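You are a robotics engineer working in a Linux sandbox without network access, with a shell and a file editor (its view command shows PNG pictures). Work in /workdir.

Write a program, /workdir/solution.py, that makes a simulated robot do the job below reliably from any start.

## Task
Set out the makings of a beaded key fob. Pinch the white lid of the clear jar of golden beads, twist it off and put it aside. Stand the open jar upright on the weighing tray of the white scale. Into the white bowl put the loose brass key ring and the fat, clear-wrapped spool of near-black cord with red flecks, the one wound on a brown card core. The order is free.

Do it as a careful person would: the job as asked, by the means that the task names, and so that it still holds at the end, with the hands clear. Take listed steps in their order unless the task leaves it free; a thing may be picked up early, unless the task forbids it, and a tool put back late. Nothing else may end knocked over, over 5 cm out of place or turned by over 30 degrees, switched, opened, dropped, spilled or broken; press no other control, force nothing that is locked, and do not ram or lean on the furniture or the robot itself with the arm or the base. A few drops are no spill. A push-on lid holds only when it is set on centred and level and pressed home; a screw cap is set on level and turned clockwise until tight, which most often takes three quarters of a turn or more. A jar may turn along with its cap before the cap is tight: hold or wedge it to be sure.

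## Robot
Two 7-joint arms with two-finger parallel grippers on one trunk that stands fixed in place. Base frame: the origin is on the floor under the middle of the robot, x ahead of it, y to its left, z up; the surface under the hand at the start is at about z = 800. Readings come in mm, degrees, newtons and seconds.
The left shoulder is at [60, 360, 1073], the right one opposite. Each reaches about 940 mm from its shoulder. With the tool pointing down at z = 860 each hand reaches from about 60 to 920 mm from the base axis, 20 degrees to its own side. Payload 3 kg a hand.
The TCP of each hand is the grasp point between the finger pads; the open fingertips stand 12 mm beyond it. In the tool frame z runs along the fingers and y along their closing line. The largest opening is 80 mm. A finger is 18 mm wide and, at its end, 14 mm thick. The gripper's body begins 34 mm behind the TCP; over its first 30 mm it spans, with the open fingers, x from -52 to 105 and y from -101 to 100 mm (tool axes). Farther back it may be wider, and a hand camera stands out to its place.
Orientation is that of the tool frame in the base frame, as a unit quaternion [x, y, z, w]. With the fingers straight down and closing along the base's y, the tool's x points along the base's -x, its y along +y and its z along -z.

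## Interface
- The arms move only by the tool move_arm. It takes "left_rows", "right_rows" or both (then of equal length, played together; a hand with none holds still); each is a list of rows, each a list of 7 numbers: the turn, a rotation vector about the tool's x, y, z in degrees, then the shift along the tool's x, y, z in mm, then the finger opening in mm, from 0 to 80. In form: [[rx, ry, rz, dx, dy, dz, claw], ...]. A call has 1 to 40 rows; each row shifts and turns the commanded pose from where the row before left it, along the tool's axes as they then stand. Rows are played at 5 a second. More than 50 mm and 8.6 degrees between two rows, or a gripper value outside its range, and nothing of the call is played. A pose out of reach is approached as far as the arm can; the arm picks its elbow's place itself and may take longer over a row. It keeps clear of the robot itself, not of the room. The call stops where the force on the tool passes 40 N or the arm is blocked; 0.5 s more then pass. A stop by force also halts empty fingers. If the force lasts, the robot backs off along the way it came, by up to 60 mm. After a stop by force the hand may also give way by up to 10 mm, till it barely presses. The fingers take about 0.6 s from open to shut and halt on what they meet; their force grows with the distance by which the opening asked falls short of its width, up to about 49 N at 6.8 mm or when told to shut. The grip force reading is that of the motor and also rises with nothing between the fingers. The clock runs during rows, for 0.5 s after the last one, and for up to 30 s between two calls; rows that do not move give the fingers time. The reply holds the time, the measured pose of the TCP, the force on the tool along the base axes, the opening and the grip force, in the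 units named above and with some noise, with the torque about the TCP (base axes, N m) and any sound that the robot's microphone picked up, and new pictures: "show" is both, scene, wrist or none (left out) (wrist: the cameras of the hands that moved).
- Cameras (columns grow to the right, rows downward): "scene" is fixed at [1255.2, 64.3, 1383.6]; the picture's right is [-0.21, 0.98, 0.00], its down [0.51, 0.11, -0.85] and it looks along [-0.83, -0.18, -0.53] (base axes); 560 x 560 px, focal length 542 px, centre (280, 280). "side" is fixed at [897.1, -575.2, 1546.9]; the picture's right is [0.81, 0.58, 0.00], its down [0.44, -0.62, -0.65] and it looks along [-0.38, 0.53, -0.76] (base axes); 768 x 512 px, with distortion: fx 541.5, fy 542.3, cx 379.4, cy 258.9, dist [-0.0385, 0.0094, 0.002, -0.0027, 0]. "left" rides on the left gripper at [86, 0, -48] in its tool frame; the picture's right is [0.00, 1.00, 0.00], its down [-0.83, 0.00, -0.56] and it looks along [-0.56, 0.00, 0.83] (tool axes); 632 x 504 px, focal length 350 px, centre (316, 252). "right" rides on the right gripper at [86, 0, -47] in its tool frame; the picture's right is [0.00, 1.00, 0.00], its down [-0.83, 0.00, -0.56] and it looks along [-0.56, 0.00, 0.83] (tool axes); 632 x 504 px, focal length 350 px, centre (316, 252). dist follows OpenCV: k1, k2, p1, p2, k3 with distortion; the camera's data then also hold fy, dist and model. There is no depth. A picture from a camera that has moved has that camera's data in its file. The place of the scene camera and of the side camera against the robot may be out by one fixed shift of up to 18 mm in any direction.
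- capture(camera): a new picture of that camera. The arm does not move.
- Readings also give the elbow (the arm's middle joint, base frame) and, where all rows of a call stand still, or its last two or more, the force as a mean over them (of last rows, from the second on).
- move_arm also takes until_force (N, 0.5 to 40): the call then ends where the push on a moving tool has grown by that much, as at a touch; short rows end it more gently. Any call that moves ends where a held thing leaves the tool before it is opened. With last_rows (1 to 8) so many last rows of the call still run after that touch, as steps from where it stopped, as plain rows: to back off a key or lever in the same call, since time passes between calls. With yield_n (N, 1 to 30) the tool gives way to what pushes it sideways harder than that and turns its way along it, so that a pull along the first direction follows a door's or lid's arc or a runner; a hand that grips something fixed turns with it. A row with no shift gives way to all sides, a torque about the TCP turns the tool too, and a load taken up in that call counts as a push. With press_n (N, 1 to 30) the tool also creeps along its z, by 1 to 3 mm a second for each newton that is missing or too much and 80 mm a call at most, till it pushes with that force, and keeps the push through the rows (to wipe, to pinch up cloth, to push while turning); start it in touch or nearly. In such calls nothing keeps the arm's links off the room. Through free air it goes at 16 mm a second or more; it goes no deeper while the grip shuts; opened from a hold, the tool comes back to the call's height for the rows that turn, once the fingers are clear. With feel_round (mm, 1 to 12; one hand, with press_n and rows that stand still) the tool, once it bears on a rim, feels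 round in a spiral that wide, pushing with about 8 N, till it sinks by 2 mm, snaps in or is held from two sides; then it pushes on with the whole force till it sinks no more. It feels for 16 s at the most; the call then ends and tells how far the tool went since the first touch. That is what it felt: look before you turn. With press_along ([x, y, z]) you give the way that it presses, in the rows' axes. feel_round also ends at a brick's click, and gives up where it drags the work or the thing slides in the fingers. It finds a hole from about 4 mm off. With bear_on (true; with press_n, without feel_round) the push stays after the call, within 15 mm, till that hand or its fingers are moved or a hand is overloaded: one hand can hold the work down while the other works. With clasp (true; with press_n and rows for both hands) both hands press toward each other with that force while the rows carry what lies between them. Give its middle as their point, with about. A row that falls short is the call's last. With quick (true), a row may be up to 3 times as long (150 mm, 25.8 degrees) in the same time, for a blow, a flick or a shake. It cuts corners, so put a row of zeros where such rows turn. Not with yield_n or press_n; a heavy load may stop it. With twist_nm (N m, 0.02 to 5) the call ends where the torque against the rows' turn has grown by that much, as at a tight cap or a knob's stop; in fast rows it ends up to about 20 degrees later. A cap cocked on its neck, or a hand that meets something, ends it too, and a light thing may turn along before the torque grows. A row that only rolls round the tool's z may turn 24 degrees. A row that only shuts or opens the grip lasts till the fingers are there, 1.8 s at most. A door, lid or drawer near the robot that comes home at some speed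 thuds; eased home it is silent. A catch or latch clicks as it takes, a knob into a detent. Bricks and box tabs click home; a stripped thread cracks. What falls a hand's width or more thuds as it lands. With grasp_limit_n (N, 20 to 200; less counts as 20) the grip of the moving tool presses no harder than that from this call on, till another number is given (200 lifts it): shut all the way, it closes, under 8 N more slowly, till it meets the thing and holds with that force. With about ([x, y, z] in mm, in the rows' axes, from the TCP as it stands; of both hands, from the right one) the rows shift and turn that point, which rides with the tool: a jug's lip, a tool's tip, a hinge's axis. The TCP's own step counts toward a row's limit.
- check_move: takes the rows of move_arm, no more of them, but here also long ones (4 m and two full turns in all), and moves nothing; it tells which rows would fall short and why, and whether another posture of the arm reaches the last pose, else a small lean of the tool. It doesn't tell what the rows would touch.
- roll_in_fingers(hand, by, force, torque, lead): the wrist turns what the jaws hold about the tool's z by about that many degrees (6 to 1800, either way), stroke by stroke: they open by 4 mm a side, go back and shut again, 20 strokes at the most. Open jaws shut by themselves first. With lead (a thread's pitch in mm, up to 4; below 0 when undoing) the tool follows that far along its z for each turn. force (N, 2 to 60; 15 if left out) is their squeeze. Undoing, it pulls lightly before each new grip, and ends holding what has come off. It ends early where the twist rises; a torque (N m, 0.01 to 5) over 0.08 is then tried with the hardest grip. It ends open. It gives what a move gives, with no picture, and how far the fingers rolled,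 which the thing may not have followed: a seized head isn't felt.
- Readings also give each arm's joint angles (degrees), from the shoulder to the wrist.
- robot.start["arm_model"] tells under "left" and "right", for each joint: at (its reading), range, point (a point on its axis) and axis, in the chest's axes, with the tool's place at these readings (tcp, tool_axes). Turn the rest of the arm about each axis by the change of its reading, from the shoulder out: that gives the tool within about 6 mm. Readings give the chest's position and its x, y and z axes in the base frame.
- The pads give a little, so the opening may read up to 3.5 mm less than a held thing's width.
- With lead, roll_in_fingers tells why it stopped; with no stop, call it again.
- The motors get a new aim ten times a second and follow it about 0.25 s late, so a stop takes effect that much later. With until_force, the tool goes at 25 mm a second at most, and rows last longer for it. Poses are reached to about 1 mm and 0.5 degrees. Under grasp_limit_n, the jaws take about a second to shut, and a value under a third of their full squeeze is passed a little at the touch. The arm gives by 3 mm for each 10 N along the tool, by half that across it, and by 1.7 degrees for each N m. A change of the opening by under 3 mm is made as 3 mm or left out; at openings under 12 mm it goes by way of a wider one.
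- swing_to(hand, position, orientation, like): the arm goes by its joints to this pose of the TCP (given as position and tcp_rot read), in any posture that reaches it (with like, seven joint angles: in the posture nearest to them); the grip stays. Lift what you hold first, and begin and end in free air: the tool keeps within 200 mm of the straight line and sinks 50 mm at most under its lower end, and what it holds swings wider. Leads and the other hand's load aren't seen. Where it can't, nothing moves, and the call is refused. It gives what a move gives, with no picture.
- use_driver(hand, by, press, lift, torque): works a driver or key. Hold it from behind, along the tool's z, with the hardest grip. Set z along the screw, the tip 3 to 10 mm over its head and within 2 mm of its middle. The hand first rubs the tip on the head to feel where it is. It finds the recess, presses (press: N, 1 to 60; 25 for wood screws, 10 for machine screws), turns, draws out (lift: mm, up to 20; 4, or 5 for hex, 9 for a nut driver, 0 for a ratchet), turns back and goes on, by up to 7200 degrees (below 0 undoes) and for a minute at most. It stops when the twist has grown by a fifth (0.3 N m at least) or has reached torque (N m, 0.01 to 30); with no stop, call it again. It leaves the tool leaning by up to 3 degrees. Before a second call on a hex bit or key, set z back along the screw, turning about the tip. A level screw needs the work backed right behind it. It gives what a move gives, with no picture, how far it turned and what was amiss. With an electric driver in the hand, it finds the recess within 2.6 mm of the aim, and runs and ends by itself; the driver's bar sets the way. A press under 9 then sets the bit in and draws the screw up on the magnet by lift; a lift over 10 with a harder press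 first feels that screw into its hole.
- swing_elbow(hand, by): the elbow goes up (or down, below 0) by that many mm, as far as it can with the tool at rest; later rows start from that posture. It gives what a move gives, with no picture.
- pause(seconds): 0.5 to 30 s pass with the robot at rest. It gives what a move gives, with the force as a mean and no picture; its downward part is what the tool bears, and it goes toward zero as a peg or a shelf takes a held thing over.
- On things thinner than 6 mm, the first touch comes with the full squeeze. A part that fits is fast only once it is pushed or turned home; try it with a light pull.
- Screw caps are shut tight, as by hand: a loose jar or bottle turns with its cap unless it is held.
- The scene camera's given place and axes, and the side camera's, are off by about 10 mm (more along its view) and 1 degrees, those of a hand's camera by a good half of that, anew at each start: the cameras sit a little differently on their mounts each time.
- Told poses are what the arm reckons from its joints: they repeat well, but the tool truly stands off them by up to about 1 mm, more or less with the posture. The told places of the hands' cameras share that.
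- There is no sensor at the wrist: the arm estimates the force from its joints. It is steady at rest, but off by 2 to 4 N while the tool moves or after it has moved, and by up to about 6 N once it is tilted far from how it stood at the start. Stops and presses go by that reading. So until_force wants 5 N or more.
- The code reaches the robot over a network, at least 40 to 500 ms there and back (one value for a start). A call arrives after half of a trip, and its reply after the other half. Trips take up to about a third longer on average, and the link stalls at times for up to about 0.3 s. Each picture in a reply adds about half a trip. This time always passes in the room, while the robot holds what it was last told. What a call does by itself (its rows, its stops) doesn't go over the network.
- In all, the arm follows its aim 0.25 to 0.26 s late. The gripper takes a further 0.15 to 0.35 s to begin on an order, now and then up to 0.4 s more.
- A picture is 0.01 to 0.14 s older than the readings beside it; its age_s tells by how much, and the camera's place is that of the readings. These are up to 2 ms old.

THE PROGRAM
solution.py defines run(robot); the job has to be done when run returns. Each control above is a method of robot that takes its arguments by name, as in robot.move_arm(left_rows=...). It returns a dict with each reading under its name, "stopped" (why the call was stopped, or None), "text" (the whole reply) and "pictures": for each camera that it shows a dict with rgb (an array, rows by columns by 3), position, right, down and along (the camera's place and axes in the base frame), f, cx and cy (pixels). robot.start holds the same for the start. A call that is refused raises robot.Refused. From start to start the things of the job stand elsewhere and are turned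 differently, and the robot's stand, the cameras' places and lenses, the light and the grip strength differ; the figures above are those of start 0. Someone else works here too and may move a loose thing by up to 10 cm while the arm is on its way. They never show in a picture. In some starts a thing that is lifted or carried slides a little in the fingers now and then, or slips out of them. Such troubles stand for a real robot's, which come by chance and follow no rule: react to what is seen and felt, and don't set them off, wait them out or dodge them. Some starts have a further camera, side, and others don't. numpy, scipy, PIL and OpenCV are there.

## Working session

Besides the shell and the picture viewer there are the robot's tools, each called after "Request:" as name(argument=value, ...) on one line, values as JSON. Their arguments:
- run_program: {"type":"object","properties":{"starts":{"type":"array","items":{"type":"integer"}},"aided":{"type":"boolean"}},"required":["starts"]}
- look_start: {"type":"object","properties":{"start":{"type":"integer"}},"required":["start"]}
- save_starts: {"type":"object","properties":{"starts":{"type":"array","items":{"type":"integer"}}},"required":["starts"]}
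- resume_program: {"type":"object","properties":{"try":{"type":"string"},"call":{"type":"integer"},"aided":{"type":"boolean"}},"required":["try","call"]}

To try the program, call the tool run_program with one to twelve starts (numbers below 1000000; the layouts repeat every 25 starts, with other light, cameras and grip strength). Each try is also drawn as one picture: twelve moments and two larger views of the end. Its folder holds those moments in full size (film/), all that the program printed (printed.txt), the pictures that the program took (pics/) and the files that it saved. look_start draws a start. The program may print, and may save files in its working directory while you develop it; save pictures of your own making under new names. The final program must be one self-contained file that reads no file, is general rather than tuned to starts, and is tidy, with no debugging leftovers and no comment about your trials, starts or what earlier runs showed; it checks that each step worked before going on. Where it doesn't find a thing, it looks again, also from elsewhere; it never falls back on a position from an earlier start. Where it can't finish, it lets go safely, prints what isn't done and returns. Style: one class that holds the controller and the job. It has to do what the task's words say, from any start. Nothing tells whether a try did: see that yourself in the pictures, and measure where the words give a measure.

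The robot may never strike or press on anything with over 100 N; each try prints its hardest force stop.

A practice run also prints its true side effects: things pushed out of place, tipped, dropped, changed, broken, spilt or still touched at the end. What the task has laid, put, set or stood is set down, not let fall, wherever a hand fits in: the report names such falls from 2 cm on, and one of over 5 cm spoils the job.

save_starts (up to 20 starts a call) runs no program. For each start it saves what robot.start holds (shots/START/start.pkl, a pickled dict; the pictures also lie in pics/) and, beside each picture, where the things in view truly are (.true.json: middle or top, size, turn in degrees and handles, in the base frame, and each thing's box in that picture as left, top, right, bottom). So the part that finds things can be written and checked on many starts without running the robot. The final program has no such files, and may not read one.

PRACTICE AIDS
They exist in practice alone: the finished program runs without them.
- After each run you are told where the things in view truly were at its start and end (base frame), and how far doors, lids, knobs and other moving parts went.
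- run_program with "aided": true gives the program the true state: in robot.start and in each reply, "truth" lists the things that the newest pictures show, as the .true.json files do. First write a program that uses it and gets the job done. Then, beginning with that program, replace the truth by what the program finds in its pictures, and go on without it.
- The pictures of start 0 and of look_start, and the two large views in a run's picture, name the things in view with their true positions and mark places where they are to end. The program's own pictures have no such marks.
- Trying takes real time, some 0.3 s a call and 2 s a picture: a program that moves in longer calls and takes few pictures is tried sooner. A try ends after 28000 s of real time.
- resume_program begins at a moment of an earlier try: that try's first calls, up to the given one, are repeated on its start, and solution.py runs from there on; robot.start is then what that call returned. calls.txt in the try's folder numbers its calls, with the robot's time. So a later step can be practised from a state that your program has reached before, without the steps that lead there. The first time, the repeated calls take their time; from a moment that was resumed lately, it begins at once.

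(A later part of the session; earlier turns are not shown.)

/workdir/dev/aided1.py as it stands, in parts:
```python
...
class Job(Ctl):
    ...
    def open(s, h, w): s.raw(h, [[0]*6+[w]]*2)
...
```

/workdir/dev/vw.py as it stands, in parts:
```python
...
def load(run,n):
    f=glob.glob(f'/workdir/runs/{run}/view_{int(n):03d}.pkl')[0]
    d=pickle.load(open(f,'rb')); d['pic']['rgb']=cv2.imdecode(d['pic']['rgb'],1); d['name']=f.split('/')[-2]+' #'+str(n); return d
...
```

View /tmp/a.png

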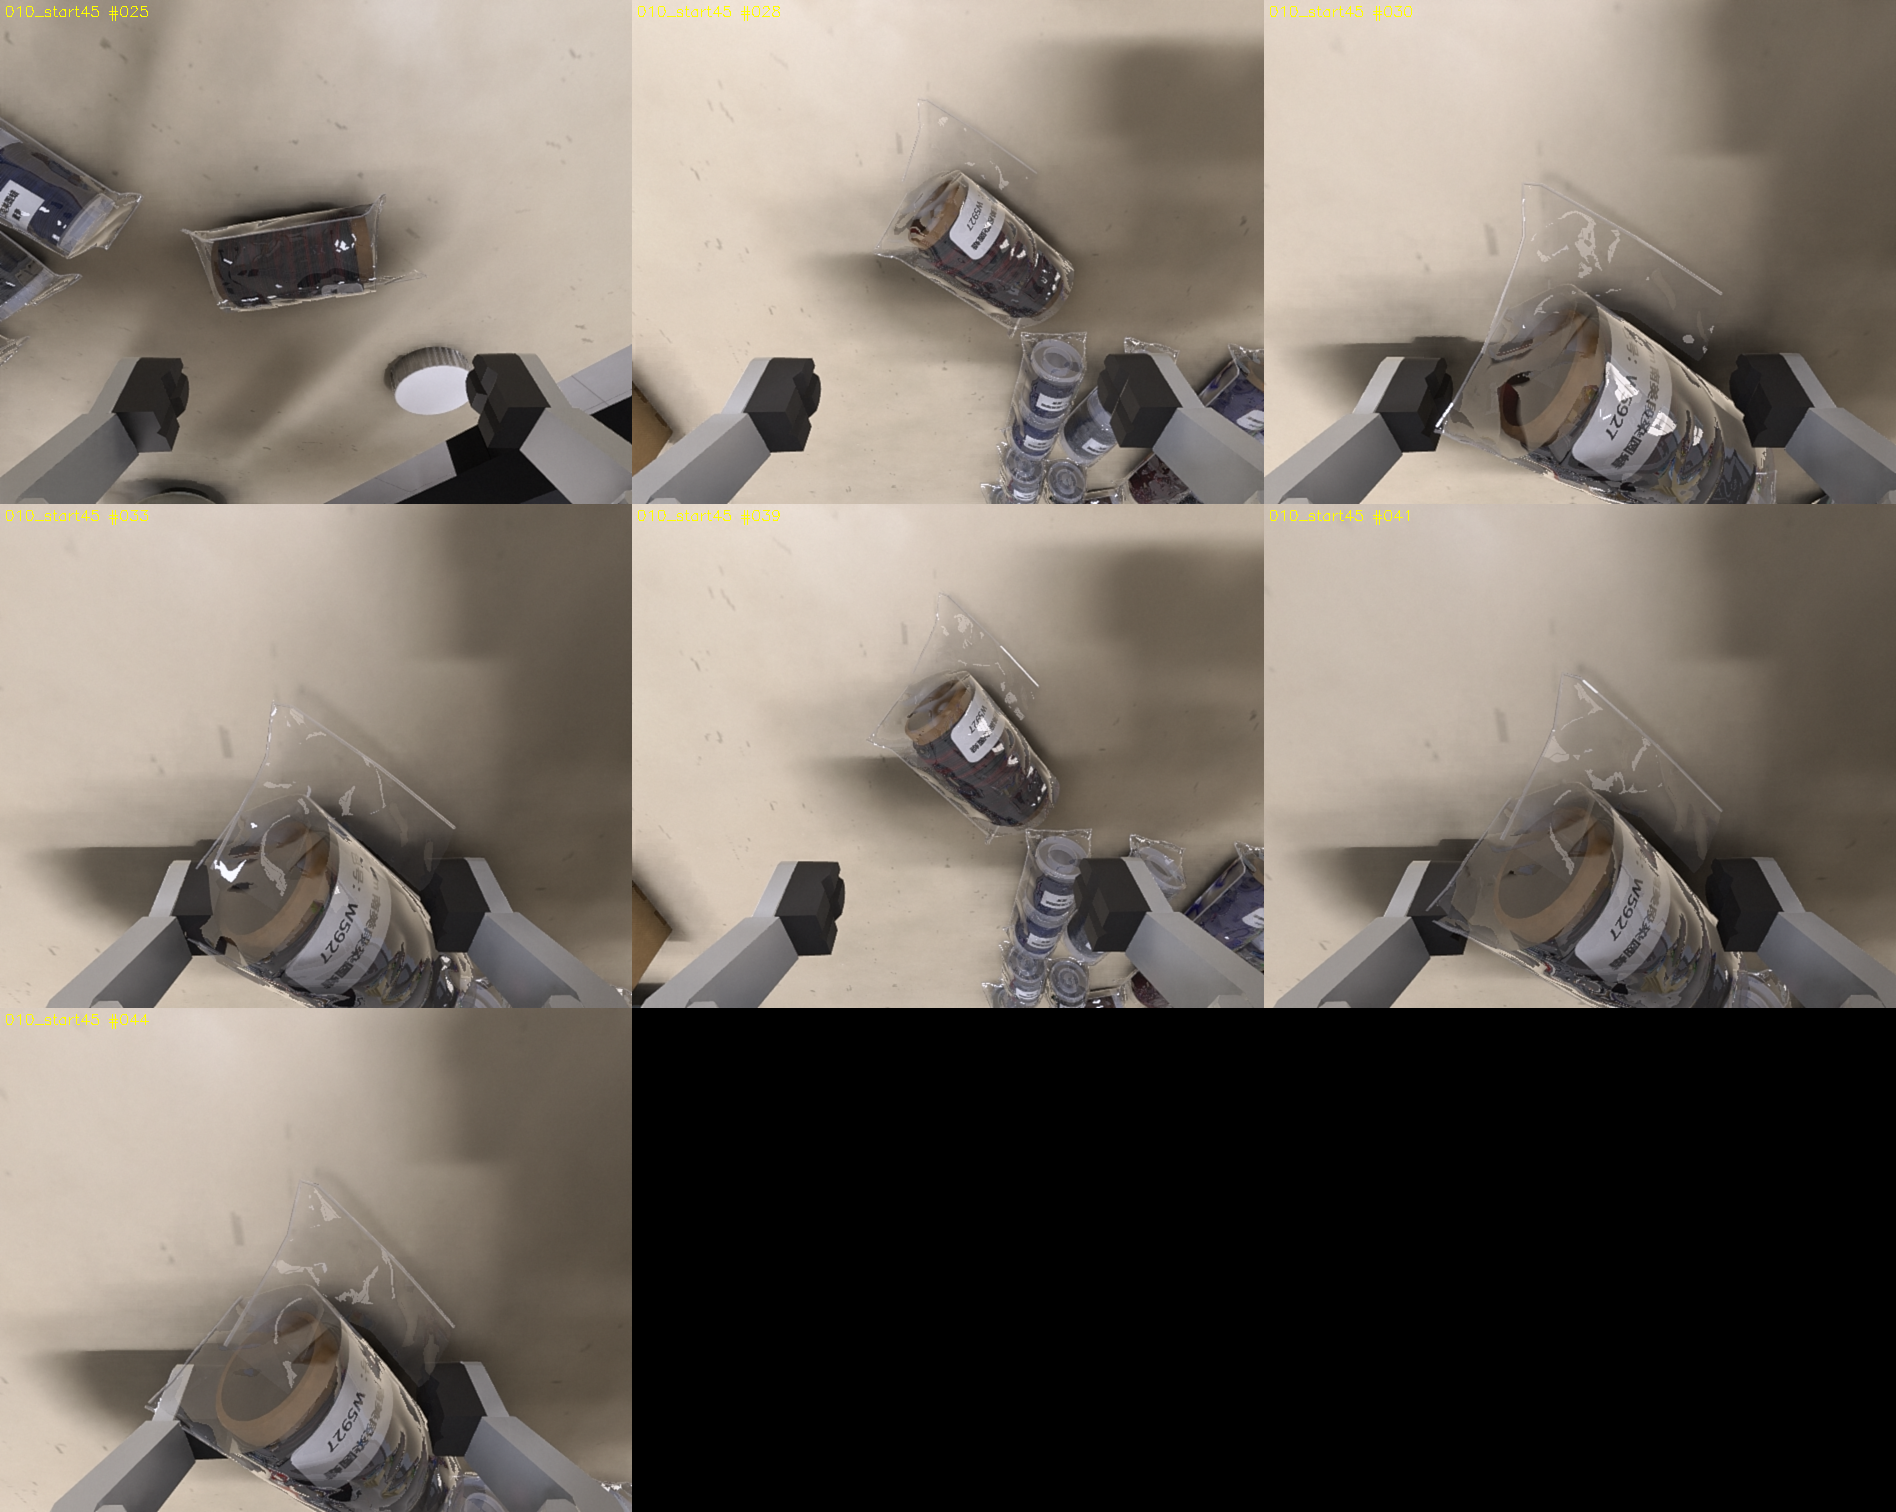

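```bash
cd /workdir; grep -E '^#(1|2|3|4|5|6|7) ' runs/010_start45/log.txt | cut -c1-200; grep -h -B1 -A3 ' 820.\] ->' runs/008_start{1,5,13,20,6,8}/log.txt runs/007_start0/log.txt 2>/dev/null| grep -E 'raw|wrapped' | head -20 | cut -c1-200; grep -A3 -E 'put_spool_in_bowl.(grip|lower)' runs/009_start{49,56}/log.txt | grep '#' | cut -c1-180;  python3 - <<'E'
import pickle,glob,cv2,numpy as np
fs=[glob.glob(f'runs/008_start{s}/snap_*_{t}.pkl')[-1] for s in (1,5) for t in ('spoollow','spoolheld','spoolset')]
ims=[pickle.load(open(f,'rb'))['pic']['rgb'][...,::-1] for f in fs]
cv2.imwrite('/tmp/a.png',np.vstack([np.hstack(ims[:3]),np.hstack(ims[3:6])]))
E
```

```text
#2 178.0 r run._main.move 12 [669.2, -254.5, 870.1] [0, 0, 90] F [-1.0, 0.8, 0.3] o 0.0 31.9 
#3 181.0 r run._main.lower 12 [669.0, -257.2, 817.2] [0, 0, 90] F [-2.5, 0.5, 0.6] o 0.0 31.9 
#4 182.0 r _main.rise.move 2 [669.6, -257.2, 880.1] [0, 0, 89] F [-1.6, 0.6, 0.6] o 0.0 31.7 
#6 182.8 r run._main.move 1 [635.5, -269.8, 870.6] [0, 0, 90] F [-0.4, 0.4, -0.1] o 0.0 32.2 
#7 185.8 r run._main.lower 12 [637.0, -269.5, 825.4] [0, 0, 90] F [-1.2, 0.2, 3.4] o 0.0 31.9 stopped in row 12 (right hand): the force on the tool changed by as much as was asked; the
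151.1 r raw -> [662.1, -331.1, 820.7] [-0.2 -0.2 -0.3] F [1.5, -0.4, 4.1] M [-0.11, -0.08, 0.07] o 37.4 38.8 
161.8 r raw -> [575.7, 14.3, 837.4] [ 0.2 -0.   0.1] F [-0.5, -1.1, 0.7] M [0.13, -0.19, 0.06] o 49.0 0.0 
143.0 r raw -> [661.9, -231.1, 820.1] [-0.1  0.1 -0.2] F [-0.4, 1.6, -1.5] M [-0.1, 0.04, -0.06] o 35.8 41.8 
153.2 r raw -> [544.8, 75.4, 837.0] [-0.  -0.5  0.1] F [0.9, 1.2, 0.7] M [-0.13, 0.23, -0.05] o 47.8 0.1 
158.4 r raw -> [661.1, -331.2, 819.3] [-0.3 -0.1  0. ] F [-0.1, 2.9, 0.8] M [-0.16, 0.02, 0.25] o 35.9 42.9 
169.7 r raw -> [553.1, -1.2, 836.5] [0.1 0.  0. ] F [-1.1, -1.2, -0.4] M [0.07, -0.07, 0.09] o 47.6 0.0 
162.4 r raw -> [661.4, -280.5, 819.7] [0.1 0.2 0. ] F [0.1, -1.3, 1.9] M [0.15, 0.0, 0.03] o 36.4 39.0 
174.5 r raw -> [593.7, 46.9, 835.7] [-0.1 -0.2  0. ] F [-0.4, -2.9, -0.4] M [0.17, 0.07, -0.02] o 48.3 0.1 
137.0 r raw -> [661.2, -280.3, 819.8] [-0.2 -0.2 -0.3] F [-0.7, 0.1, 0.8] M [0.06, -0.03, 0.22] o 36.8 37.1 
148.0 r raw -> [605.0, 64.5, 822.2] [-0.3 -0.2 -0.3] F [0.3, -1.3, 2.3] M [0.21, 0.09, 0.07] o 12.0 0.1 
129.7 r raw -> [709.9, -281.2, 820.2] [-0.  -0.3  0.1] F [0.3, -0.2, 0.0] M [0.01, -0.03, -0.07] o 36.1 48.1 
139.5 r raw -> [575.3, 48.7, 822.6] [ 0.2 -0.2 -0. ] F [-0.1, 0.9, 0.1] M [-0.26, -0.13, -0.06] o 12.0 0.2 
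runs/009_start49/log.txt:#83 195.2 r put_spool_in_bowl.lower.move 1 [730.8, -290.0, 897.3] [0, 0, -5] F [1.2, 0.4, 0.4] o 65.6 0.1 
runs/009_start49/log.txt:#84 199.8 r achieve.put_spool_in_bowl.lower 17 [731.1, -291.2, 824.5] [0, 0, -5] F [0.2, -0.6, 0.7] o 65.6 0.0 stopped in row 17 (right hand): the force on
runs/009_start49/log.txt:#85 201.6 r achieve.put_spool_in_bowl.lower 3 [730.9, -289.2, 824.0] [0, 0, -5] F [1.1, -0.1, -0.5] o 65.6 0.1 stopped in row 3 (right hand): the force on 
runs/009_start49/log.txt:#86 203.6 r put_spool_in_bowl.grip.fingers 2 [730.5, -289.1, 824.3] [0, 0, -5] F [0.8, 0.2, 0.9] o 0.0 28.1 
runs/009_start49/log.txt-#87 205.1 l clear_hands.release.fingers 2 [439.7, 459.7, 1130.2] [0, 0, 0] F [-1.1, 0.7, 0.0] o 79.6 0.0 
runs/009_start49/log.txt-#88 206.9 r clear_hands.release.fingers 2 [730.6, -289.2, 824.2] [0, 0, -5] F [0.4, 0.4, 0.9] o 20.0 0.1 
runs/009_start49/log.txt:#97 225.0 r put_spool_in_bowl.lower.move 1 [737.1, -364.8, 897.5] [0, 0, -10] F [1.5, 0.4, 0.3] o 66.0 0.0 
runs/009_start49/log.txt:#98 229.7 r achieve.put_spool_in_bowl.lower 17 [737.6, -365.6, 824.6] [0, 0, -10] F [1.7, 0.4, 1.4] o 66.0 0.0 stopped in row 17 (right hand): the force on
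runs/009_start49/log.txt:#99 231.5 r achieve.put_spool_in_bowl.lower 3 [737.3, -364.6, 824.6] [0, 0, -10] F [2.7, 0.7, 2.2] o 66.0 0.2 stopped in row 3 (right hand): the force on t
runs/009_start49/log.txt:#100 233.9 r put_spool_in_bowl.grip.fingers 2 [737.0, -364.2, 824.6] [0, 0, -10] F [2.4, 0.7, 1.6] o 36.5 36.4 
runs/009_start49/log.txt-#101 235.5 r lay_in_bowl.rise.move 3 [735.9, -363.9, 882.0] [0, 0, -10] F [0.5, -0.1, -1.2] o 36.5 36.3 
runs/009_start49/log.txt-#102 239.9 r sight.travel.move 17 [671.1, 47.1, 881.7] [0, 0, 0] F [1.3, -1.2, -2.0] o 36.5 35.9 
runs/009_start49/log.txt-#103 look r
runs/009_start56/log.txt:#159 269.6 r put_spool_in_bowl.lower.move 1 [677.8, -291.8, 896.9] [0, 0, -5] F [-0.8, 0.2, 0.2] o 66.0 0.0 
runs/009_start56/log.txt:#160 273.7 r achieve.put_spool_in_bowl.lower 17 [677.5, -291.8, 819.3] [0, 0, -5] F [0.2, -0.1, 2.0] o 66.0 0.1 
runs/009_start56/log.txt:#161 275.9 r put_spool_in_bowl.grip.fingers 2 [677.4, -291.8, 819.3] [0, 0, -5] F [0.2, 0.0, 1.9] o 36.7 35.7 
runs/009_start56/log.txt-#162 277.2 r lay_in_bowl.rise.move 3 [677.3, -291.2, 876.8] [0, 0, -5] F [-0.2, -0.1, 0.1] o 36.7 36.4 
runs/009_start56/log.txt-#163 281.0 r sight.travel.move 15 [604.8, 63.2, 877.0] [0, 0, 0] F [-0.7, -1.3, 0.5] o 36.7 35.4 
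runs/009_start56/log.txt-#164 look r
```

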